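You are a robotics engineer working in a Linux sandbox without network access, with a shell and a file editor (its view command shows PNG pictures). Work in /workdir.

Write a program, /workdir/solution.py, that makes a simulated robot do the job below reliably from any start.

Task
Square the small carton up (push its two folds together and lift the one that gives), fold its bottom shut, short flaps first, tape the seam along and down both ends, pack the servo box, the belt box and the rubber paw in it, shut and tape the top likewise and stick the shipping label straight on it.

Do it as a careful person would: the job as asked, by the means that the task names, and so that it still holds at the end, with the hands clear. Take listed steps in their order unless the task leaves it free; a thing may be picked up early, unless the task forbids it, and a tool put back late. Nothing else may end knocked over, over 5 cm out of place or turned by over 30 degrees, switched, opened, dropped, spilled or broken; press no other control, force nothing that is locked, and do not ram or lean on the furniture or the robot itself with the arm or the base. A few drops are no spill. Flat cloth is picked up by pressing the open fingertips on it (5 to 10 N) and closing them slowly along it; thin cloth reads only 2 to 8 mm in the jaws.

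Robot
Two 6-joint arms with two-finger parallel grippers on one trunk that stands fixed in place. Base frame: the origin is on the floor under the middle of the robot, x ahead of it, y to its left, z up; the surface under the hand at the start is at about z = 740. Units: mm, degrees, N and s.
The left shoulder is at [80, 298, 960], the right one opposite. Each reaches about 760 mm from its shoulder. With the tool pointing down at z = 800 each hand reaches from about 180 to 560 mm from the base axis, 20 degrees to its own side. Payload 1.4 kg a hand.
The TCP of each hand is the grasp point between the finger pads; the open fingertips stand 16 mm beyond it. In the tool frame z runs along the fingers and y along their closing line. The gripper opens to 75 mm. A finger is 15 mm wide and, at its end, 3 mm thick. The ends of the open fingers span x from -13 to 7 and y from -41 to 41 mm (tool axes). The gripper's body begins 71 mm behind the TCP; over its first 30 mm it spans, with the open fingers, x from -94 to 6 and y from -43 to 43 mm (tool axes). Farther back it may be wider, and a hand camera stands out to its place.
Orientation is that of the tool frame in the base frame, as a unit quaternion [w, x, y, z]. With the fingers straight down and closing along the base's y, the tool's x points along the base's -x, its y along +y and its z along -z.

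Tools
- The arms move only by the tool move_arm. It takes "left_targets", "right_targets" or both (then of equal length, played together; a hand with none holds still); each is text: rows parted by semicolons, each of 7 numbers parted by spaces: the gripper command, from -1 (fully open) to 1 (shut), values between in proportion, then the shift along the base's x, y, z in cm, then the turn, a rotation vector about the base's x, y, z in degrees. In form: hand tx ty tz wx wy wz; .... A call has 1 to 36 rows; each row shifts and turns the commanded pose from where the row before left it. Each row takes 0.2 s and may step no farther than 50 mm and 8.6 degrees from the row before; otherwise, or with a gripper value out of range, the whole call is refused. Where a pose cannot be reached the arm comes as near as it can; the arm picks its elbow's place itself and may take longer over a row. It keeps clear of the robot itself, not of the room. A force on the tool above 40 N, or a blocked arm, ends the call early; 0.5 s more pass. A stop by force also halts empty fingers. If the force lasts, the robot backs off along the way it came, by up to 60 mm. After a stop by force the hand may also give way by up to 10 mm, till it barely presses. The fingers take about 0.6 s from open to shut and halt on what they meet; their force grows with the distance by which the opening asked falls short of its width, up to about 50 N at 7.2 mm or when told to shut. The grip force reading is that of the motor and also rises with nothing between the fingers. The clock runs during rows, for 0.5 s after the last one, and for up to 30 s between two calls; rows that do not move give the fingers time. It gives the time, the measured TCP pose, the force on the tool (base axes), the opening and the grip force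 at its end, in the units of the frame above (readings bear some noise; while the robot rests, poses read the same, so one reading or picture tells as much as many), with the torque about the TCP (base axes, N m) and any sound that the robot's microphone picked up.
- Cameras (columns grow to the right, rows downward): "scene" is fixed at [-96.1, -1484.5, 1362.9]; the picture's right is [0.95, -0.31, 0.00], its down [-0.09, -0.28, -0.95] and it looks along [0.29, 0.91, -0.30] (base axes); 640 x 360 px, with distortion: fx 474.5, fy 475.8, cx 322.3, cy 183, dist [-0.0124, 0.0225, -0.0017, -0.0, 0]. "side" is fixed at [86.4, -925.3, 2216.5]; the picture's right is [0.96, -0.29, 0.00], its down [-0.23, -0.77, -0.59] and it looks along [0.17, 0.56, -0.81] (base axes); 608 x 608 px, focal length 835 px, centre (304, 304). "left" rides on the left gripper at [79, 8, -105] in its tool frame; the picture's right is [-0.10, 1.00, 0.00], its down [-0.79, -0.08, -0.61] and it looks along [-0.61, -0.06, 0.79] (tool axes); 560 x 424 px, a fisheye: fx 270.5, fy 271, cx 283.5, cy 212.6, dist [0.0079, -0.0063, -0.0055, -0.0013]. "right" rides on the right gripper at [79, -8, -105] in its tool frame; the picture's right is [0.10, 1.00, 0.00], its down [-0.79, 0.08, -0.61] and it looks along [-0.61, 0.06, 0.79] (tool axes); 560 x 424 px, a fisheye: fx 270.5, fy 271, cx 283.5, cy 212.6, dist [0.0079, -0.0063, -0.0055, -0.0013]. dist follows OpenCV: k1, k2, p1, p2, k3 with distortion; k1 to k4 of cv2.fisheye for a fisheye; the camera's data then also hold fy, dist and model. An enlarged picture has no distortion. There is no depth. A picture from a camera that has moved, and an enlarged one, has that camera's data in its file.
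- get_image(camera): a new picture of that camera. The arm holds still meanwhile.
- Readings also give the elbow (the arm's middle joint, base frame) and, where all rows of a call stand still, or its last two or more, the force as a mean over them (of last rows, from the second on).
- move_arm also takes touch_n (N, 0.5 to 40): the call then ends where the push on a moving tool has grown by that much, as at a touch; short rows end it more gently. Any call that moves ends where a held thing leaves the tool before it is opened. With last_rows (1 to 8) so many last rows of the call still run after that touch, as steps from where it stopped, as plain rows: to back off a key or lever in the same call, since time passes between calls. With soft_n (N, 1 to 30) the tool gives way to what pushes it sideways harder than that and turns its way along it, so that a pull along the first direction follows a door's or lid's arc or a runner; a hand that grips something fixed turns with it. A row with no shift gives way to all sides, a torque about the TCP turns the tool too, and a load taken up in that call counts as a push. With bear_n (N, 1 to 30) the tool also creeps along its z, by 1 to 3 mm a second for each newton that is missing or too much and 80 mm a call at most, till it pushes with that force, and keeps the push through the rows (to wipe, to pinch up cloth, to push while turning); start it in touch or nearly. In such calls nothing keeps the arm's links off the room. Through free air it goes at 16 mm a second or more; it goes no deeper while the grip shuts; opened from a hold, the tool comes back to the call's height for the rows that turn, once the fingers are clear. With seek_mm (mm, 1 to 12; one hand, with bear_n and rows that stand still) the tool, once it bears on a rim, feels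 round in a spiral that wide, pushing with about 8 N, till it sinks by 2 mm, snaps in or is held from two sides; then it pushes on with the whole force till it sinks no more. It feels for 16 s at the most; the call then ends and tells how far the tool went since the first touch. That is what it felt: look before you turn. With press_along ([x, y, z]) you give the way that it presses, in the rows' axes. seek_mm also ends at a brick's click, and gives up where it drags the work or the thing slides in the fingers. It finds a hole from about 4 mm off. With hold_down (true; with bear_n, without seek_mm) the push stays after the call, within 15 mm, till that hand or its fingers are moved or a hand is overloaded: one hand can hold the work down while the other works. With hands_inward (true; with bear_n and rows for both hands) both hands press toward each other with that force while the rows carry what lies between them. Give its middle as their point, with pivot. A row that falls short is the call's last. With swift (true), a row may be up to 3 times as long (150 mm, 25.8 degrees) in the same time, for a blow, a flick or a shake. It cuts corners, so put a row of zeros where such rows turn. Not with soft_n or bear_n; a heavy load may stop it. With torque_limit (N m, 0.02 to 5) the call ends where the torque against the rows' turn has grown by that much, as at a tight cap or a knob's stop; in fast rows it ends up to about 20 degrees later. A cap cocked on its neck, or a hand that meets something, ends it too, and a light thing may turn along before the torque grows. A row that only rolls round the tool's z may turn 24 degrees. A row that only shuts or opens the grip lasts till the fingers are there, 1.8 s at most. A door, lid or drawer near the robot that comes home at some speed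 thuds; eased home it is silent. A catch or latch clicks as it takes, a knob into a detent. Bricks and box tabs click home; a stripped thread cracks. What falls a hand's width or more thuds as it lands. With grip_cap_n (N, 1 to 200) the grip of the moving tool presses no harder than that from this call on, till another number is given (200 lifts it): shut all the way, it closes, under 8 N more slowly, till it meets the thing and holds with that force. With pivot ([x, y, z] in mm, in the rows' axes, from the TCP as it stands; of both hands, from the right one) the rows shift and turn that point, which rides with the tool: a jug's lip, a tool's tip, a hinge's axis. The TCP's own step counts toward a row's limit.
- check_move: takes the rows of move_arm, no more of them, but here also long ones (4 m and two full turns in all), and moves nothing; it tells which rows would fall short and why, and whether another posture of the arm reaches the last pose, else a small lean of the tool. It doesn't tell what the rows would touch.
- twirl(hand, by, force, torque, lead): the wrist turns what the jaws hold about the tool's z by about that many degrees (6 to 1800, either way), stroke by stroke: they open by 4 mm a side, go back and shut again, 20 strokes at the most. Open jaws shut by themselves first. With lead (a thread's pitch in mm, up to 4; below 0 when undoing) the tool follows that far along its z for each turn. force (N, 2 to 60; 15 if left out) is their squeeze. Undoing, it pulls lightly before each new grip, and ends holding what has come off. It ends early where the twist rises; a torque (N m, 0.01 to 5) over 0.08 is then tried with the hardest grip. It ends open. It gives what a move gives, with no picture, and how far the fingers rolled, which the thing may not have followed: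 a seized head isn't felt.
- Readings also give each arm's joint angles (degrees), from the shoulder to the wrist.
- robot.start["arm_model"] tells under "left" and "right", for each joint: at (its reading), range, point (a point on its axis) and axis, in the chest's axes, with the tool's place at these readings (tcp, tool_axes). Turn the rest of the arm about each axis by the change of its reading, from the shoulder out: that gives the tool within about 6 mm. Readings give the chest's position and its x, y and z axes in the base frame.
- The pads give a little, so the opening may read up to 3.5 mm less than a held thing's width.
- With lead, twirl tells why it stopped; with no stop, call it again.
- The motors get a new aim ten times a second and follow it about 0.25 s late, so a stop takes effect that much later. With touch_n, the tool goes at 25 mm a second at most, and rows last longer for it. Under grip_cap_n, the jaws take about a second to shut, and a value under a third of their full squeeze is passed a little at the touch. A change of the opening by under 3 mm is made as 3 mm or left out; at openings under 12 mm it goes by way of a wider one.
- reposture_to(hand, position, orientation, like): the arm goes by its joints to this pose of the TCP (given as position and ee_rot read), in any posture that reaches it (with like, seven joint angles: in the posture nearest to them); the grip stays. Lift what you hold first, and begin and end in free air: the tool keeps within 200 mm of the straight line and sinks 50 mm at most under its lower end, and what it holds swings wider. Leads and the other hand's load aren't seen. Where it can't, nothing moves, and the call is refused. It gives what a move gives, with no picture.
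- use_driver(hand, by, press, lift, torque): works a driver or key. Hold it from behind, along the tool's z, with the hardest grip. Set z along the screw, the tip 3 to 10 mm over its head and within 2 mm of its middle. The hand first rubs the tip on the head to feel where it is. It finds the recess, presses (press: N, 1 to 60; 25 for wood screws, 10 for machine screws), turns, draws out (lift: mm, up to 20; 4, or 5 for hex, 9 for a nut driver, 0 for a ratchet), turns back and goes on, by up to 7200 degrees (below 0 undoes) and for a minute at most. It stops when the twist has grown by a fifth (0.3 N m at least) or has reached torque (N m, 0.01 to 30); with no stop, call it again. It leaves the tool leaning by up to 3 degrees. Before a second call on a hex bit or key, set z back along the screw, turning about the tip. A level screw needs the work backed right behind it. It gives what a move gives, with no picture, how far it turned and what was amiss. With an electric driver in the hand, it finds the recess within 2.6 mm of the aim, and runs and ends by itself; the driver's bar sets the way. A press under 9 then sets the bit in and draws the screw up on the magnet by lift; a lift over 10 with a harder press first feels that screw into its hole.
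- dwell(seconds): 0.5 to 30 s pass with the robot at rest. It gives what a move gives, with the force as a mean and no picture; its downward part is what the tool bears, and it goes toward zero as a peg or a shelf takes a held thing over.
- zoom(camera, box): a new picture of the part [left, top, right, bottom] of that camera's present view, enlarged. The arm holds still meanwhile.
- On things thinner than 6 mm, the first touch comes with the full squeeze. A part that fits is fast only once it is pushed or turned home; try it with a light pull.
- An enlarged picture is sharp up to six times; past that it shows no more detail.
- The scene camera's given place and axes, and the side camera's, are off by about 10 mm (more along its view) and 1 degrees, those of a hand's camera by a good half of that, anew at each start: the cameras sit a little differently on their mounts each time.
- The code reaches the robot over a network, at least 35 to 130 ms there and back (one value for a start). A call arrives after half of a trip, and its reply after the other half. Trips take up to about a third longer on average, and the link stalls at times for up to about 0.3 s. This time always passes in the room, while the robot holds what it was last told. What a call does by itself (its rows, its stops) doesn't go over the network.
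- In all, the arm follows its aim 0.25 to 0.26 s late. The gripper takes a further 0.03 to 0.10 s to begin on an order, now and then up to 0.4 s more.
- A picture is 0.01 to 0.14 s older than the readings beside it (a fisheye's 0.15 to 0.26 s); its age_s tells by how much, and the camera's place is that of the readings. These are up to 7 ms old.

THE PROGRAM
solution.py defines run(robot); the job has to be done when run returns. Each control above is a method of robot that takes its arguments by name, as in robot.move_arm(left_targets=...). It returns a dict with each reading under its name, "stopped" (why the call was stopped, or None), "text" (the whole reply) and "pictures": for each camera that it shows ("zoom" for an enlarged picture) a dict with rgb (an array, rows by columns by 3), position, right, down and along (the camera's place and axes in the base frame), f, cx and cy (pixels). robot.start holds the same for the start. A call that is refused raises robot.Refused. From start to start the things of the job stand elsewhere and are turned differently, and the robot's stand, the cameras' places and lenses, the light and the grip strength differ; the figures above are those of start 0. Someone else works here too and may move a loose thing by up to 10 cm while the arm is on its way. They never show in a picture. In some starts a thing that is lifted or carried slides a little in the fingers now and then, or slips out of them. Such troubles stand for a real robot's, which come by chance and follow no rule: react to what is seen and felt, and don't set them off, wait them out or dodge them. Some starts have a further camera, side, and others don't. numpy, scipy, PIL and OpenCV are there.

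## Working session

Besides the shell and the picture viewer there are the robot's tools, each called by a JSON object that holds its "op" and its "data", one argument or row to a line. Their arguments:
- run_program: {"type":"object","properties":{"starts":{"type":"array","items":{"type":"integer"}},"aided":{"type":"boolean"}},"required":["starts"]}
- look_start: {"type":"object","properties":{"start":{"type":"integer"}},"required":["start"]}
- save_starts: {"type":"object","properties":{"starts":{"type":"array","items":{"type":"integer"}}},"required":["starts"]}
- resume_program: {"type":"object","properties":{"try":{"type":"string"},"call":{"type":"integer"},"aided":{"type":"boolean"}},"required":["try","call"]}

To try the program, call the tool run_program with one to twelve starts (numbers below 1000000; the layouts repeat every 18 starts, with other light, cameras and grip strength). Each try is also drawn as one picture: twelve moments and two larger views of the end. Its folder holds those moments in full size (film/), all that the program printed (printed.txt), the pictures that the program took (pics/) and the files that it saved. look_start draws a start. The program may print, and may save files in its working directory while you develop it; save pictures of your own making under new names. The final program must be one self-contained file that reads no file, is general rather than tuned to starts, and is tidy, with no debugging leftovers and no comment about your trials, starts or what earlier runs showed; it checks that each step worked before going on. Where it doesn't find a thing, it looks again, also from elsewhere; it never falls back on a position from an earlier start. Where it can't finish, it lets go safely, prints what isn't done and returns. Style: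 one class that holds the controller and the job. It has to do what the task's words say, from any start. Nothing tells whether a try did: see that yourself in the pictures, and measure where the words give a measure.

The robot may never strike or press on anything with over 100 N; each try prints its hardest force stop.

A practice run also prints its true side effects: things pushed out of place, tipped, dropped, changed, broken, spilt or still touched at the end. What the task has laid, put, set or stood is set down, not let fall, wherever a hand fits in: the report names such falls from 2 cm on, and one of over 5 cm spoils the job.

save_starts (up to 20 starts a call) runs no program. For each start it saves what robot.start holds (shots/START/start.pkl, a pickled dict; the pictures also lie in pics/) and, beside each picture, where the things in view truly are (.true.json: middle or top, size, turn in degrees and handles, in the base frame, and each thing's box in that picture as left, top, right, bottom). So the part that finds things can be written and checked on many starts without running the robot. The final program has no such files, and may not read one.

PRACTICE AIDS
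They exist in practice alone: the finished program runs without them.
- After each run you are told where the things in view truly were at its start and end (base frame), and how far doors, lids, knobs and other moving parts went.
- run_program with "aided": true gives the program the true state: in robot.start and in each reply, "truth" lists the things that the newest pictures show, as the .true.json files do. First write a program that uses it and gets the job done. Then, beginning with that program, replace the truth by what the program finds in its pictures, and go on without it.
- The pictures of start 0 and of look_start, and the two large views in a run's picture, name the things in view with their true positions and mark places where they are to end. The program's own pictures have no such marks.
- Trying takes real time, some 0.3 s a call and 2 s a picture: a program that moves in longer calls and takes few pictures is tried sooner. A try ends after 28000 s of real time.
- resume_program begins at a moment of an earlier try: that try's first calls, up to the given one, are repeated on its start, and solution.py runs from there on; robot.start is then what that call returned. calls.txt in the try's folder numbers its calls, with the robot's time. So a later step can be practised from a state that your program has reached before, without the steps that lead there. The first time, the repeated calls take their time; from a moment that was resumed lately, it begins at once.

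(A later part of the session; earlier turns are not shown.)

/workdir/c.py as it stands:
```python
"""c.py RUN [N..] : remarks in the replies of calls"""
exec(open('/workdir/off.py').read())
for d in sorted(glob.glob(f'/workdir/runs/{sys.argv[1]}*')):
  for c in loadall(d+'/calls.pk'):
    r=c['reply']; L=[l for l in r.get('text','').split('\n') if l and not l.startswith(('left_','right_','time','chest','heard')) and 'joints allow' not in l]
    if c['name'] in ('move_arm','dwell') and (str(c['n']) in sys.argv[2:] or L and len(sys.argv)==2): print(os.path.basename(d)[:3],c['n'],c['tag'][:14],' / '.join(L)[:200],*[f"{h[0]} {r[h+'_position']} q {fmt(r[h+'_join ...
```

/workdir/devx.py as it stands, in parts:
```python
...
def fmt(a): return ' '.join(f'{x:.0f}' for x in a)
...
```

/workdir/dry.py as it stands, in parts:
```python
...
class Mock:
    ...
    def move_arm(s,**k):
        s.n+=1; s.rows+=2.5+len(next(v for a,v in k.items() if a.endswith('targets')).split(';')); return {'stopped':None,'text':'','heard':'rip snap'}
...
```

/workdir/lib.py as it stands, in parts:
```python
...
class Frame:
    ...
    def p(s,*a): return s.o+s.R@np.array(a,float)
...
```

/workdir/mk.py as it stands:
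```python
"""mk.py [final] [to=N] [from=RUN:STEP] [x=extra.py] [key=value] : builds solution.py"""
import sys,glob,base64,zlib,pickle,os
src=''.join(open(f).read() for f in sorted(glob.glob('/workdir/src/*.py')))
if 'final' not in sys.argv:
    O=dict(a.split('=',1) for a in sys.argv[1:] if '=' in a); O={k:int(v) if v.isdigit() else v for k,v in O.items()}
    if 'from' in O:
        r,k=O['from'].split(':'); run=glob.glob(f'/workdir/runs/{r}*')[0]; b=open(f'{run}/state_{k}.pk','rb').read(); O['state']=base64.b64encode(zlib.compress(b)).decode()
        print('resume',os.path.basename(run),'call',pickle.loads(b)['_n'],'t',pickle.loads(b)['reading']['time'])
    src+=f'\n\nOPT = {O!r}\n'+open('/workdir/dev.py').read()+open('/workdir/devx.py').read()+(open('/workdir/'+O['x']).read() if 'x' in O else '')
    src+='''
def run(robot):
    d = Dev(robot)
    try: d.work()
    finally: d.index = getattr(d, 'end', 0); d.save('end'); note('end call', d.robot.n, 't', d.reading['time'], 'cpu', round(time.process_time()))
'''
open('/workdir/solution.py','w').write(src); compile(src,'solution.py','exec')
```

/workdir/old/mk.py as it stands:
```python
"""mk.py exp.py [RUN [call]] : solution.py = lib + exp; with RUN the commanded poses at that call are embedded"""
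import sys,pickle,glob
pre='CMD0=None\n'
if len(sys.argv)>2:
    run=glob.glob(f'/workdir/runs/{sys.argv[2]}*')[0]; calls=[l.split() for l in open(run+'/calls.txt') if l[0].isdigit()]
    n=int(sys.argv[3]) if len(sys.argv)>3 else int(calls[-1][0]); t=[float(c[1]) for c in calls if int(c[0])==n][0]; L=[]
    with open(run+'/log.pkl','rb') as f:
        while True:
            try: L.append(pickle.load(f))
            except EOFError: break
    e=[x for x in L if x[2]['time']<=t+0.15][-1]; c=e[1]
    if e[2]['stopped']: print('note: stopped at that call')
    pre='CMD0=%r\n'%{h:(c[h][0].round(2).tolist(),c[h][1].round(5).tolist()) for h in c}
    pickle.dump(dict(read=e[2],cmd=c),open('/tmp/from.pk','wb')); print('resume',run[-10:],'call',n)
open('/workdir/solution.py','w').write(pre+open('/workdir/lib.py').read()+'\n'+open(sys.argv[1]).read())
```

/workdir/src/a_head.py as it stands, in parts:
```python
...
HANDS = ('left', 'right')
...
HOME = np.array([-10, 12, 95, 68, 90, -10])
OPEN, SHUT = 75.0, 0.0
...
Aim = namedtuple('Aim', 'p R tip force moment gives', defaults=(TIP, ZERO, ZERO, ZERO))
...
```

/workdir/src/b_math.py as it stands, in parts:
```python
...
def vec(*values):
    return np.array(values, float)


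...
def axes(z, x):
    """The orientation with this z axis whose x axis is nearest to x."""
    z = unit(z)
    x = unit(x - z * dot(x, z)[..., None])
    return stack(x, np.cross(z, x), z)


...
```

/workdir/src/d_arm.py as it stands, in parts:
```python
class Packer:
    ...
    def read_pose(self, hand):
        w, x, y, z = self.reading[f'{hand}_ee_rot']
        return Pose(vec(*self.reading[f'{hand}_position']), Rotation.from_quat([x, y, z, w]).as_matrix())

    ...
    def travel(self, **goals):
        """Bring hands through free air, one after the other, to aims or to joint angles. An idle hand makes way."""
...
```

```bash
cd /workdir; for s in 19 24 25 27 28 31; do echo == $s; grep clasp runs/068_start$s/moves.txt | awk 'BEGIN{p=-5}{if($1>p+1){print; c=0} else if(++c==4) print; p=$1}' | cut -c1-170; done; python3 c.py 068_start28 393 394 395 403; python3 c.py 068_start28 | head -20
```

```text
== 19
112 clasp | l at 443 59 887 miss -3 -0 -7 lag -2 -0 -5 0 0 0 F 2 -0 1 w 75.0 | r at 483 -196 884 miss -0 0 -4 lag -0 0 -3 0 0 0 F 0 -1 2 w 75.0 
116 clasp | l at 415 27 884 miss -3 2 5 lag -1 -1 -3 0 0 0 F 1 4 0 w 75.0 | r at 491 -182 892 miss 2 -2 -3 lag 2 1 0 0 0 0 F -2 -4 -1 w 75.0 
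231 clasp | l at 361 18 898 miss -2 -1 -5 lag -1 -1 -3 0 0 0 F 0 1 1 w 75.0 | r at 510 -193 899 miss -1 1 -6 lag -1 1 -4 0 0 0 F 2 -1 1 w 74.8 
235 clasp | l at 365 -7 900 miss -3 1 2 lag -0 -3 1 0 0 0 F -3 5 -2 w 75.0 | r at 507 -178 911 miss 2 -1 -8 lag 1 1 2 0 0 0 F -2 -3 -1 w 75.0 
== 24
111 clasp | l at 436 86 884 miss -0 1 -4 lag -0 1 -3 0 0 0 F 1 0 2 w 74.9 | r at 475 -167 885 miss -1 -0 -5 lag -0 -0 -3 0 0 0 F 1 0 1 w 74.9 
115 clasp | l at 405 55 887 miss -2 2 2 lag 1 -1 1 0 0 0 F 2 2 0 w 74.9 | r at 481 -153 886 miss 1 -2 3 lag 2 -1 -0 0 0 0 F -4 -3 -1 w 74.9 
231 clasp | l at 342 28 897 miss -1 2 -4 lag -0 1 -3 0 0 0 F 0 0 1 w 74.9 | r at 488 -183 901 miss -1 2 -7 lag -0 1 -5 0 0 0 F 2 -1 2 w 74.9 
235 clasp | l at 348 12 900 miss -3 2 3 lag 0 -2 0 0 0 0 F -0 2 -0 w 74.9 | r at 488 -159 910 miss 2 -2 -7 lag -0 1 -0 0 0 0 F -1 -4 -0 w 74.9 
453 clasp | l at 288 -18 903 miss 1 -1 -4 lag 1 -0 -3 0 0 0 F -1 -0 1 w 74.9 | r at 494 -180 903 miss -5 -1 -5 lag -4 -1 -3 0 0 0 F -0 0 1 w 74.9 
457 clasp | l at 286 -53 932 miss -4 2 -5 lag 2 -2 -2 0 0 0 F -4 6 -2 w 74.9 | r at 460 -190 924 miss -1 -4 4 lag -5 -2 4 0 0 0 F 6 -2 -0 w 74.9 
== 25
104 clasp | l at 451 99 884 miss -5 -3 -4 lag -3 -2 -3 0 0 0 F 0 -0 0 w 74.8 | r at 496 -157 885 miss -3 1 -5 lag -2 0 -4 0 0 0 F 1 0 1 w 75.0 
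108 clasp | l at 415 61 883 miss -3 2 5 lag -3 -2 -1 0 0 0 F 4 2 -0 w 75.0 | r at 493 -145 891 miss 2 -3 -2 lag -1 1 -1 0 0 0 F -1 -3 -0 w 75.0 
223 clasp | l at 339 26 897 miss -2 -2 -3 lag -1 -1 -2 0 0 0 F 0 0 1 w 75.0 | r at 506 -177 902 miss -6 2 -8 lag -4 1 -6 0 0 0 F 4 -2 1 w 74.8 
227 clasp | l at 349 9 900 miss -3 1 3 lag -1 -5 1 0 0 0 F -4 5 -2 w 75.0 | r at 498 -155 912 miss 2 -2 -10 lag -5 1 -1 0 0 0 F -3 -3 -1 w 75.0 
444 clasp | l at 337 11 898 miss -1 0 -4 lag -0 0 -3 0 0 0 F 0 -2 1 w 75.0 | r at 543 -148 900 miss -3 3 -6 lag -2 2 -4 0 0 0 F -5 -1 -1 w 74.8 
448 clasp | l at 349 1 901 miss -1 3 2 lag 2 -1 -1 0 0 0 F -4 3 -1 w 75.0 | r at 524 -135 900 miss -1 -5 2 lag -4 1 2 0 0 0 F 3 -3 -2 w 75.0 
460 clasp | l at 297 -19 903 miss -1 1 -4 lag -1 1 -3 0 0 0 F 0 1 1 w 75.0 | r at 476 -208 905 miss -3 5 -6 lag -2 3 -4 0 0 0 F 2 -1 1 w 75.0 
464 clasp | l at 290 -48 928 miss -5 -0 -0 lag -0 -3 1 0 0 0 F -3 4 -1 w 75.0 | r at 442 -209 925 miss -1 -4 3 lag -4 3 -1 0 0 0 F 4 -2 -0 w 75.0 
481 clasp | l at 396 59 885 miss -2 -0 -5 lag -1 -0 -4 0 0 0 F -0 -0 0 w 75.0 | r at 515 -173 886 miss -2 4 -6 lag -1 3 -4 0 0 0 F -3 -1 -0 w 75.0 
485 clasp | l at 387 33 887 miss -4 3 2 lag -2 -3 -1 0 0 0 F 0 2 -1 w 75.0 | r at 504 -154 897 miss 0 0 -8 lag 1 4 -1 0 0 0 F -2 -4 -0 w 75.0 
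== 27
99 clasp | l at 428 99 885 miss -3 -3 -5 lag -2 -2 -4 0 0 0 F 0 1 1 w 75.1 | r at 487 -153 886 miss -1 0 -6 lag -1 0 -4 0 0 0 F 2 0 2 w 75.1 
103 clasp | l at 401 61 885 miss -2 1 4 lag 0 -2 -0 0 0 0 F 1 3 -1 w 75.1 | r at 488 -144 889 miss 2 -1 -0 lag 1 0 -2 0 0 0 F -2 -4 -2 w 75.1 
220 clasp | l at 345 30 897 miss 1 0 -4 lag 1 0 -3 0 0 0 F 3 -1 2 w 75.1 | r at 504 -172 899 miss 1 0 -5 lag 0 0 -4 0 0 0 F 2 -0 2 w 74.8 
224 clasp | l at 354 12 899 miss -3 1 4 lag 2 -2 2 0 0 0 F -3 4 -2 w 75.1 | r at 503 -153 910 miss 0 -2 -7 lag 2 0 -1 0 0 0 F -3 -4 -1 w 75.1 
438 clasp | l at 338 12 898 miss 1 1 -5 lag 0 1 -3 0 0 0 F 1 -1 2 w 75.1 | r at 547 -140 897 miss -4 -3 -4 lag -3 -2 -2 0 0 0 F -7 -1 -1 w 75.1 
442 clasp | l at 351 4 899 miss -1 2 4 lag 4 1 2 0 0 0 F -4 1 -1 w 75.1 | r at 526 -135 902 miss -1 -4 1 lag -5 -5 5 0 0 0 F 11 -2 -0 w 75.1 
454 clasp | l at 299 -21 903 miss 1 2 -5 lag 0 1 -3 0 0 0 F 0 -1 2 w 75.1 | r at 488 -198 901 miss -4 -1 -2 lag -3 -1 -2 0 0 0 F 1 -1 2 w 75.1 
458 clasp | l at 288 -55 932 miss -2 1 -4 lag 3 -0 -0 0 0 0 F -4 6 -1 w 75.1 | r at 450 -210 924 miss -1 -3 4 lag -5 -3 2 0 0 0 F 5 -3 -0 w 75.1 
684 clasp | l at 350 26 823 miss -1 3 -4 lag -1 2 -3 0 0 0 F 1 -0 1 w 75.1 | r at 519 -169 824 miss -8 -1 -4 lag -6 -1 -3 0 0 0 F 3 0 0 w 75.1 
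688 clasp | l at 357 14 823 miss -4 -0 5 lag -1 -2 3 0 0 0 F -3 3 -3 w 75.1 | r at 506 -151 840 miss -0 -4 -12 lag -3 1 6 0 0 0 F -3 -4 -2 w 75.1 
832 clasp | l at 326 14 822 miss -0 4 -3 lag -0 3 -2 0 0 0 F -1 1 2 w 75.1 | r at 540 -133 823 miss -7 -0 -4 lag -5 -0 -2 0 0 0 F -1 -0 0 w 74.5 
836 clasp | l at 340 13 824 miss 2 -3 5 lag 1 0 3 0 0 0 F -5 4 -2 w 75.1 | r at 512 -130 826 miss 5 -5 2 lag -4 1 13 0 0 0 F 10 -3 -1 w 74.8 
== 28
112 clasp | l at 405 66 885 miss -3 -2 -5 lag -2 -1 -3 0 0 0 F 1 -0 1 w 74.9 | r at 451 -191 883 miss -1 3 -3 lag -1 2 -2 0 0 0 F 1 -1 2 w 74.9 
116 clasp | l at 385 41 884 miss -3 1 5 lag -1 -2 0 0 0 0 F 3 3 -0 w 74.9 | r at 465 -168 892 miss 1 -2 -3 lag 1 2 -0 0 0 0 F -2 -4 -0 w 74.9 
230 clasp | l at 348 28 898 miss -2 0 -4 lag -1 0 -3 0 0 0 F 0 -0 1 w 74.9 | r at 502 -176 902 miss 1 1 -8 lag 1 1 -6 0 0 0 F 1 -1 2 w 74.9 
234 clasp | l at 352 10 898 miss -3 1 4 lag -0 -3 3 0 0 0 F -3 4 -2 w 74.9 | r at 499 -157 913 miss 2 -1 -11 lag 2 1 -3 0 0 0 F 1 -4 0 w 74.9 
394 clasp | l at 317 26 869 miss -6 -1 24 lag -4 -1 17 0 0 0 F -2 2 7 w 74.5 | r at 520 -135 901 miss -6 2 -8 lag -4 2 -5 0 0 0 F -0 -2 1 w 74.9 
398 clasp | l at 321 18 885 miss 9 -7 17 lag -3 -7 25 0 0 0 F -6 6 -2 w 74.9 | r at 493 -123 901 miss 10 -11 1 lag -6 7 5 0 0 0 F 6 -3 -0 w 74.9 
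410 clasp | l at 313 26 869 miss -7 -2 24 lag -5 -2 17 0 0 0 F -2 4 7 w 74.5 | r at 500 -153 899 miss -4 4 -6 lag -3 3 -4 0 0 0 F -0 -0 1 w 74.9 
414 clasp | l at 318 16 887 miss 8 -6 15 lag -3 -8 25 0 0 0 F -2 3 1 w 74.9 | r at 484 -134 908 miss 9 -11 -6 lag -5 6 2 0 0 0 F -0 -3 -1 w 74.9 
426 clasp | l at 314 25 869 miss -7 -2 24 lag -5 -2 17 0 0 0 F -1 3 6 w 74.9 | r at 497 -158 900 miss -4 3 -7 lag -2 2 -5 0 0 0 F -0 -0 1 w 74.9 
430 clasp | l at 320 14 889 miss 7 -5 13 lag -3 -7 25 0 0 0 F -5 5 -1 w 74.9 | r at 484 -137 913 miss 6 -10 -10 lag -4 6 -0 0 0 0 F -3 -3 -1 w 74.9 
448 clasp | l at 307 27 901 miss 3 -2 -7 lag 2 -1 -5 0 0 0 F 0 0 1 w 74.9 | r at 495 -154 900 miss 2 4 -7 lag 1 3 -5 0 0 0 F 4 -1 1 w 74.9 
452 clasp | l at 328 11 900 miss 1 -0 2 lag 4 -3 -3 0 0 0 F -4 2 -0 w 74.9 | r at 492 -140 912 miss 1 -5 -9 lag 0 2 -1 0 0 0 F -1 -3 -2 w 74.9 
465 clasp | l at 291 -19 906 miss 2 -1 -7 lag 1 -1 -5 0 0 0 F -0 1 0 w 74.9 | r at 475 -206 904 miss 1 6 -5 lag 1 4 -4 0 0 0 F -2 -1 1 w 74.9 
469 clasp | l at 285 -50 931 miss -2 -2 -3 lag 3 -3 -3 0 0 0 F -4 6 -3 w 74.9 | r at 445 -206 924 miss -1 -4 4 lag -1 2 0 0 0 0 F 7 -4 0 w 74.9 
770 clasp | l at 272 72 783 miss 20 -10 36 lag 14 -7 25 0 0 0 F -4 6 12 w 74.9 | r at 473 -131 836 miss -10 1 -16 lag -7 1 -11 0 0 0 F -1 -2 5 w 74.5 
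774 clasp | l at 290 50 802 miss 25 -17 26 lag 25 -7 25 0 0 0 F -6 5 2 w 74.5 | r at 477 -128 835 miss -4 -2 -7 lag -25 -14 -25 0 0 0 F 2 -1 7 w 74.9 
786 clasp | l at 322 12 784 miss 23 -16 35 lag 16 -11 24 0 0 0 F -3 5 10 w 74.9 | r at 515 -207 831 miss -8 4 -11 lag -6 3 -8 0 0 0 F 4 -0 2 w 74.9 
790 clasp | l at 318 7 797 miss 31 -17 31 lag 25 -12 25 0 0 0 F -1 4 1 w 74.5 | r at 520 -196 831 miss -18 18 -3 lag -18 1 -6 0 0 0 F 3 -7 -1 w 75.2 
835 clasp | l at 322 25 741 miss 40 -36 78 lag 25 -25 25 0 0 0 F -2 4 9 w 74.9 | r at 541 -195 836 miss -2 -3 -17 lag -1 -2 -12 0 0 0 F 3 -1 4 w 74.9 
850 clasp | l at 379 -23 833 miss -12 9 -14 lag -8 6 -10 0 0 0 F -1 -0 2 w 74.5 | r at 542 -198 833 miss 2 -3 -14 lag 1 -2 -10 0 0 0 F 4 -2 3 w 74.9 
854 clasp | l at 368 -15 823 miss -3 -1 5 lag -11 5 -5 0 0 0 F -0 2 -0 w 74.9 | r at 523 -175 821 miss 2 -2 7 lag 2 0 1 0 0 0 F 3 -4 -1 w 74.9 
899 clasp | l at 280 43 785 miss 16 -4 34 lag 11 -3 24 0 0 0 F -2 3 6 w 74.9 | r at 501 -122 837 miss -7 -2 -18 lag -5 -1 -12 0 0 0 F 2 -0 3 w 74.9 
903 clasp | l at 292 43 795 miss 27 -24 34 lag 24 -11 25 0 0 0 F -12 11 -2 w 74.1 | r at 503 -126 835 miss -11 -1 -7 lag -18 -7 -25 0 0 0 F 4 -5 6 w 74.9 
947 clasp | l at 280 101 748 miss 34 -33 71 lag 24 -23 25 0 0 0 F -4 7 18 w 74.5 | r at 489 -123 832 miss -6 -2 -12 lag -4 -1 -9 0 0 0 F -1 -0 3 w 74.9 
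951 clasp | l at 291 75 758 miss 38 -38 71 lag 25 -19 25 0 0 0 F -7 8 -2 w 74.1 | r at 491 -132 834 miss -5 5 -6 lag -12 -2 -7 0 0 0 F 2 -5 1 w 74.9 
== 31
101 clasp | l at 425 80 885 miss -2 -2 -6 lag -2 -1 -4 0 0 0 F -2 1 0 w 75.0 | r at 477 -177 886 miss -2 3 -7 lag -2 2 -5 0 0 0 F 1 0 1 w 75.0 
105 clasp | l at 397 49 883 miss -1 2 5 lag 2 -1 0 0 0 0 F 3 2 -0 w 75.0 | r at 479 -158 890 miss 2 -1 -2 lag -1 3 -2 0 0 0 F 1 -4 1 w 75.0 
224 clasp | l at 302 49 897 miss -2 -0 -3 lag -1 -0 -2 0 0 0 F 0 0 1 w 74.8 | r at 471 -144 888 miss -0 0 6 lag -0 0 4 0 0 0 F 3 0 1 w 75.0 
228 clasp | l at 321 26 903 miss -1 -1 -1 lag 1 -2 1 0 0 0 F -5 5 -2 w 75.0 | r at 478 -133 912 miss 0 -3 -10 lag -1 -1 2 0 0 0 F -1 -2 -1 w 75.0 
361 clasp | l at 290 -33 904 miss 0 -0 -5 lag 0 -0 -4 0 0 0 F -1 1 1 w 75.0 | r at 489 -195 894 miss -0 -0 5 lag -0 -0 3 0 0 0 F 3 -0 1 w 74.8 
365 clasp | l at 281 -95 932 miss -2 1 -4 lag 2 -1 -2 0 0 0 F -3 3 0 w 75.0 | r at 458 -235 925 miss -3 -3 3 lag -2 -3 4 0 0 0 F 6 -3 1 w 75.0 
068 393 tip the carton  l [315.1, 6.1, 940.3] q 43 0 0 122 27 90 93 r [479.9, -159.3, 976.2] q 7 45 0 48 86 46 -53
068 394 tip the carton  l [329.3, -10.4, 916.8] q 43 4 0 128 11 90 93 r [484.4, -154.7, 930.5] q 8 50 0 49 83 47 -52
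068 395 tip the carton  l [326.4, -9.5, 918.7] q 43 4 0 126 16 90 93 r [480.2, -152.0, 917.7] q 8 50 0 52 81 48 -51
068 403 tip the carton  l [324.2, -3.2, 962.7] q 41 2 0 114 32 86 86 r [486.0, -188.5, 963.3] q 3 46 0 48 86 47 -50
068 345 tape the botto stopped in row 6 (right hand): the held thing left the tool; the commanded pose is now the measured one
068 839 tape the top stops so far: 1 / stopped in row 2 (left hand): the arm was blocked (hand on something outside); the commanded pose is now the measured one
068 840 tape the top stops so far: 1
068 841 tape the top stops so far: 1
068 842 tape the top stops so far: 1
068 843 tape the top stops so far: 1
068 844 tape the top stops so far: 1
068 845 tape the top stops so far: 1
068 848 tape the top stops so far: 1
068 849 tape the top stops so far: 1
068 850 tape the top stops so far: 1
068 851 tape the top stops so far: 1
068 852 tape the top stops so far: 1
068 853 tape the top stops so far: 1
068 854 tape the top stops so far: 1
068 855 tape the top stops so far: 1
068 856 tape the top stops so far: 1
068 857 tape the top stops so far: 1
068 858 tape the top stops so far: 1
068 859 tape the top stops so far: 1
```

```bash
cd /workdir; cat > x3.py <<'E'
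class Dev(Dev):
    def work(s):
        r=s.robot
        def mv(**k):
            o={a:v for a,v in k.items() if a not in HANDS}
            s.reading=r.move_arm(**{f'{h}_targets':'; '.join(' '.join(map(str,(1,*row,0,0,0)[:7])) for row in k[h]) for h in HANDS if h in k},**o); show(str({h:(len(k[h]),k[h][0]) for h in HANDS if h in k}))
        def show(t):
            R=s.reading; print(t,R['time'],*[f"{h[0]} {fmt(R[h+'_position'])} F {fmt(R[h+'_wrist_force'])}" for h in HANDS],'|',' / '.join(l for l in R['text'].split('\n') if l and not l.startswith(('left_','right_','time','chest')))[:260])
        s.opening={h:SHUT for h in HANDS}; s.travel(left=HOME,right=HOME); show('home'); print([fmt(s.order[h].p) for h in HANDS])
        mv(left=[(0,4.9,0)]*12,right=[(0,0,0.5)]*12); mv(left=[(0,-4.9,0)]*3); mv(right=[(0,0,0)]*3)
        for h in HANDS:
            o=s.order[h]; x,y,z,w=Rotation.from_matrix(o.R).as_quat(); s.reading=r.reposture_to(hand=h,position=o.p.tolist(),orientation=[w,x,y,z]); show('reposture')
        for h in HANDS:
            o=s.read_pose(h); x,y,z,w=Rotation.from_matrix(o.R).as_quat(); s.reading=r.reposture_to(hand=h,position=o.p.tolist(),orientation=[w,x,y,z]); show('reposture in place'); s.order[h]=o
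        D=axes(-Z,-X)
        s.floor=0; s.travel(left=Aim(vec(380,20,800),D),right=Aim(vec(380,-200,800),D)); show('above')
        mv(left=[(0,0,-1)]*10); mv(right=[(0,0,-1)]*12,touch_n=6); mv(left=[(0,0,1)]*10,right=[(0,0,1)]*10)
        s.order={h:s.read_pose(h) for h in HANDS}; s.travel(left=Aim(vec(380,20,800),D),right=Aim(vec(380,-200,800),D)); show('above')
        mv(left=[(0,0,-1)]*10); mv(left=[(0,0,0)]*12,right=[(0,0,-1)]*12,touch_n=6); mv(left=[(0,0,1)]*10,right=[(0,0,1)]*10)
        s.order={h:s.read_pose(h) for h in HANDS}; s.travel(left=Aim(vec(380,20,800),D),right=Aim(vec(380,-200,800),D)); show('above')
        mv(left=[(0,0,-1)]*10); mv(right=[(0,0,-1)]*30); mv(left=[(0,0,1)]*10,right=[(0,0,1)]*10)
        s.order={h:s.read_pose(h) for h in HANDS}; s.travel(left=Aim(vec(380,20,800),D),right=Aim(vec(380,-200,800),D)); show('above')
        mv(left=[(0,0,-1)]*10); mv(left=[(0,0,0)]*30,right=[(0,0,-1)]*30); mv(left=[(0,0,1)]*10,right=[(0,0,1)]*10)
        s.order={h:s.read_pose(h) for h in HANDS}; s.travel(left=Aim(vec(380,20,900),D),right=Aim(vec(380,-200,900),D)); show('above')
        mv(right=[(0,4.9,0)]*6); mv(right=[(0,-4.9,0)]*3)
E
python3 mk.py x=x3.py
```

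```text
(no output)
```

{"op": "run_program", "data": {
  "starts": [0],
  "aided": true
}}

```text
start 0: the program ran to its end; ended at 74 s after 33 calls; force stops 2, the hardest at 45 N; side effects: none; picture: runs/069_start0/film.png
truly, at the start (base frame, mm): small carton middle [419.0, -71.0, 742.0], turned -84.0 degrees; servo box middle [389.0, 236.0, 764.0], turned 114.0 degrees; small carton inside top [377.0, -75.0, 818.0], turned -84.0 degrees; belt box middle [294.0, 255.0, 761.0], turned 109.0 degrees; rubber paw middle [350.0, 333.0, 764.0], turned -69.0 degrees; shipping label middle [541.0, 209.0, 815.0], turned -98.0 degrees; order board middle [335.0, 271.0, 744.0], turned 111.0 degrees; small carton left bottom flap middle [334.0, -45.0, 748.0], turned to 0.0 degrees (shut 90.0, open 0.0); small carton front bottom flap middle [333.0, -80.0, 742.0], turned to 0.0 degrees (shut 90.0, open 0.0); small carton left wall middle [416.0, -36.0, 748.0], turned to 2.0 degrees (shut 90.0, open 0.0); small carton back bottom flap middle [348.0, -229.0, 751.0], turned to 0.0 degrees (shut 90.0, open 0.0); label feeder middle [567.0, 205.0, 777.0], turned -98.0 degrees; small carton right bottom flap middle [356.0, -264.0, 744.0], turned to -0.0 degrees (shut 90.0, open 0.0); small carton back wall middle [434.0, -221.0, 751.0], turned to 178.0 degrees (shut 90.0, open 0.0); small carton left top flap middle [498.0, -28.0, 748.0], turned to 0.0 degrees (shut 90.0, open 0.0); small carton front top flap middle [505.0, -63.0, 742.0], turned to 0.0 degrees (shut 90.0, open 0.0)
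truly, at the end (base frame, mm): small carton middle [419.0, -71.0, 742.0], turned -84.0 degrees; servo box middle [389.0, 236.0, 764.0], turned 114.0 degrees; small carton inside top [378.0, -76.0, 818.0], turned -84.0 degrees; belt box middle [294.0, 255.0, 761.0], turned 109.0 degrees; rubber paw middle [350.0, 333.0, 764.0], turned -69.0 degrees; shipping label middle [541.0, 209.0, 815.0], turned -98.0 degrees; small carton back bottom flap middle [348.0, -229.0, 751.0], turned to 0.0 degrees (shut 90.0, open 0.0); small carton right bottom flap middle [356.0, -264.0, 744.0], turned to 0.2 degrees (shut 90.0, open 0.0); small carton back wall middle [434.0, -221.0, 751.0], turned to 178.0 degrees (shut 90.0, open 0.0); small carton left wall middle [416.0, -37.0, 748.0], turned to 2.0 degrees (shut 90.0, open 0.0); small carton right wall middle [438.0, -256.0, 744.0], turned to 2.0 degrees (shut 90.0, open 0.0); small carton left bottom flap middle [334.0, -45.0, 748.0], turned to 0.0 degrees (shut 90.0, open 0.0); small carton front bottom flap middle [334.0, -80.0, 742.0], turned to 0.2 degrees (shut 90.0, open 0.0); small carton left top flap middle [498.0, -28.0, 748.0], turned to 0.0 degrees (shut 90.0, open 0.0); small carton right top flap middle [520.0, -248.0, 744.0], turned to -0.0 degrees (shut 90.0, open 0.0); small carton back top flap middle [520.0, -212.0, 751.0], turned to 0.0 degrees (shut 90.0, open 0.0)
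truly, parts that move: small carton left bottom flap turns from 90 (shut) to 0 (open) degrees: 0 at the start, 0 to 0 on the way, 0 at the end; small carton front bottom flap turns from 90 (shut) to 0 (open) degrees: 0 at the start, 0 to 0.2 on the way, 0.2 at the end; small carton left wall turns from 90 (shut) to 0 (open) degrees: 2 at the start, 2 to 2 on the way, 2 at the end; small carton back bottom flap turns from 90 (shut) to 0 (open) degrees: 0 at the start, 0 to 0 on the way, 0 at the end; small carton right bottom flap turns from 90 (shut) to 0 (open) degrees: -0 at the start, -0 to 0.2 on the way, 0.2 at the end; small carton back wall turns from 90 (shut) to 0 (open) degrees: 178 at the start, 178 to 178 on the way, 178 at the end; small carton left top flap turns from 90 (shut) to 0 (open) degrees: 0 at the start, 0 to 0 on the way, 0 at the end; small carton front top flap turns from 90 (shut) to 0 (open) degrees: 0 at the start, 0 to 0 on the way, 0 at the end
right joints allow a turn about the tool's z of: [100.0, -140.0]
{'left': (10, (0, 0, -1))} 49.8 l 389 10 764 F -2 2 12 r 388 -198 829 F -2 -1 0 | left joints allow a turn about the tool's z of: [160.0, -80.0]
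{'right': (30, (0, 0, -1))} 53.2 l 388 12 767 F 0 -0 0 r 379 -200 768 F -0 -1 3 | right joints allow a turn about the tool's z of: [100.0, -140.0] / stops so far: 1, the hardest at 44 N / stopped in row 15 (right hand): the force on the tool passed its limit at 44 N (the readings are from after the stop); the commanded pose is now the measu
{'left': (10, (0, 0, 1)), 'right': (10, (0, 0, 1))} 55.9 l 386 13 853 F 0 1 -2 r 386 -199 854 F 0 -1 -1 | left joints allow a turn about the tool's z of: [160.0, -80.0] / right joints allow a turn about the tool's z of: [100.0, -140.0] / stops so far: 1, the hardest at 44 N
above 58.8 l 388 13 837 F -0 1 1 r 390 -198 830 F -2 -1 1 | right joints allow a turn about the tool's z of: [100.0, -140.0] / stops so far: 1, the hardest at 44 N
{'left': (10, (0, 0, -1))} 61.4 l 388 12 764 F -2 3 12 r 390 -198 830 F -1 -2 -0 | left joints allow a turn about the tool's z of: [160.0, -80.0] / stops so far: 1, the hardest at 44 N
{'left': (30, (0, 0, 0)), 'right': (30, (0, 0, -1))} 64.9 l 387 13 767 F 1 -1 1 r 379 -200 768 F -1 -1 4 | left joints allow a turn about the tool's z of: [160.0, -80.0] / right joints allow a turn about the tool's z of: [100.0, -140.0] / stops so far: 2, the hardest at 45 N / stopped in row 15 (right hand): the force on the tool passed its limit at 45 N (the readi
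{'left': (10, (0, 0, 1)), 'right': (10, (0, 0, 1))} 67.6 l 387 13 854 F -1 2 -2 r 387 -198 853 F -1 -1 -2 | left joints allow a turn about the tool's z of: [160.0, -80.0] / right joints allow a turn about the tool's z of: [100.0, -140.0] / stops so far: 2, the hardest at 45 N
above 71.2 l 384 17 923 F 0 -0 -1 r 385 -199 920 F -1 1 -2 | right joints allow a turn about the tool's z of: [100.0, -140.0] / stops so far: 2, the hardest at 45 N
{'right': (6, (0, 4.9, 0))} 72.3 l 384 17 924 F 3 -1 -0 r 386 -120 928 F -4 -3 -2 | right hand out of reach, approached as far as the arm can: row 2 (row 2: the arm would meet the other arm; short by 22.0 mm and 0.0 degrees) / right joints allow a turn about the tool's z of: [90.0, 0.0] / stops so far: 2, the hardest at 45 N
{'right': (3, (0, -4.9, 0))} 73.5 l 383 17 924 F -0 1 -2 r 387 -270 922 F 5 0 0 | right joints allow a turn about the tool's z of: [120.0, -130.0] / stops so far: 2, the hardest at 45 N
```

```bash
cd /workdir; cut -c1-330 runs/069_start0/printed.txt | sed 's/[a-z]* joints allow a turn about the tool.s z of: [^/]*//g'
```

```text
home 6.9 l 359 360 960 F 3 -0 1 r 359 -360 959 F 1 0 0 | 
['359 360 961', '359 -360 961']
{'left': (12, (0, 4.9, 0)), 'right': (12, (0, 0, 0.5))} 8.7 l 357 635 965 F 2 0 1 r 357 -359 986 F -0 0 -2 | left hand out of reach, approached as far as the arm can: row 6 (row 6: joint 4 at its end (1 is at the shoulder); short by 20.0 mm and 0.0 degrees) / / right jo
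{'left': (3, (0, -4.9, 0))} 9.9 l 358 488 959 F 1 1 0 r 357 -360 987 F 0 1 -2 | 
{'right': (3, (0, 0, 0))} 11.2 l 358 487 959 F 2 1 0 r 357 -360 987 F 1 0 -1 | 
reposture 12.2 l 361 360 959 F 3 -0 2 r 357 -360 987 F -0 1 -1 | 
reposture 13.2 l 361 359 959 F 3 -0 0 r 360 -361 960 F 3 -1 1 | 
reposture in place 14.0 l 360 359 958 F -1 1 1 r 359 -361 960 F 3 0 1 | 
reposture in place 14.8 l 360 359 958 F -1 0 -0 r 359 -360 959 F -1 0 0 | 
above 23.3 l 382 18 823 F -3 1 0 r 385 -199 823 F 0 -1 1 | 
{'left': (10, (0, 0, -1))} 25.9 l 385 14 763 F -3 3 15 r 385 -199 823 F 0 -1 2 | 
{'right': (12, (0, 0, -1))} 29.2 l 384 15 766 F -0 0 1 r 387 -199 768 F -0 -0 1 | / stopped in row 7 (right hand): the force on the tool changed by as much as was asked; the commanded pose now lies on the row's line, as far along as the tool got
{'left': (10, (0, 0, 1)), 'right': (10, (0, 0, 1))} 31.8 l 383 17 855 F -0 0 -1 r 385 -200 861 F -0 0 -2 | / 
above 34.9 l 386 14 831 F 1 -1 1 r 389 -198 830 F -1 -0 2 | 
{'left': (10, (0, 0, -1))} 37.6 l 388 12 764 F -2 3 13 r 389 -198 830 F 1 -0 1 | 
{'left': (12, (0, 0, 0)), 'right': (12, (0, 0, -1))} 41.5 l 387 13 767 F 0 1 -1 r 390 -198 769 F 0 1 0 | / / stopped in row 8 (right hand): the force on the tool changed by as much as was asked; the com
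{'left': (10, (0, 0, 1)), 'right': (10, (0, 0, 1))} 44.1 l 384 16 855 F -2 2 -1 r 388 -199 862 F 0 0 -2 | / 
above 47.1 l 388 13 836 F 0 1 1 r 388 -198 829 F -0 -0 -0 | 
{'left': (10, (0, 0, -1))} 49.8 l 389 10 764 F -2 2 12 r 388 -198 829 F -2 -1 0 | 
{'right': (30, (0, 0, -1))} 53.2 l 388 12 767 F 0 -0 0 r 379 -200 768 F -0 -1 3 | / stops so far: 1, the hardest at 44 N / stopped in row 15 (right hand): the force on the tool passed its limit at 44 N (the readings are from after the stop); the commanded pose is n
{'left': (10, (0, 0, 1)), 'right': (10, (0, 0, 1))} 55.9 l 386 13 853 F 0 1 -2 r 386 -199 854 F 0 -1 -1 | / / stops so far: 1, the hardest at 44 N
above 58.8 l 388 13 837 F -0 1 1 r 390 -198 830 F -2 -1 1 | / stops so far: 1, the hardest at 44 N
{'left': (10, (0, 0, -1))} 61.4 l 388 12 764 F -2 3 12 r 390 -198 830 F -1 -2 -0 | / stops so far: 1, the hardest at 44 N
{'left': (30, (0, 0, 0)), 'right': (30, (0, 0, -1))} 64.9 l 387 13 767 F 1 -1 1 r 379 -200 768 F -1 -1 4 | / / stops so far: 2, the hardest at 45 N / stopped in row 15 (right hand): the force on the too
{'left': (10, (0, 0, 1)), 'right': (10, (0, 0, 1))} 67.6 l 387 13 854 F -1 2 -2 r 387 -198 853 F -1 -1 -2 | / / stops so far: 2, the hardest at 45 N
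above 71.2 l 384 17 923 F 0 -0 -1 r 385 -199 920 F -1 1 -2 | / stops so far: 2, the hardest at 45 N
{'right': (6, (0, 4.9, 0))} 72.3 l 384 17 924 F 3 -1 -0 r 386 -120 928 F -4 -3 -2 | right hand out of reach, approached as far as the arm can: row 2 (row 2: the arm would meet the other arm; short by 22.0 mm and 0.0 degrees) / / stops so far: 2, the hardest at 45 N
{'right': (3, (0, -4.9, 0))} 73.5 l 383 17 924 F -0 1 -2 r 387 -270 922 F 5 0 0 | / stops so far: 2, the hardest at 45 N
```

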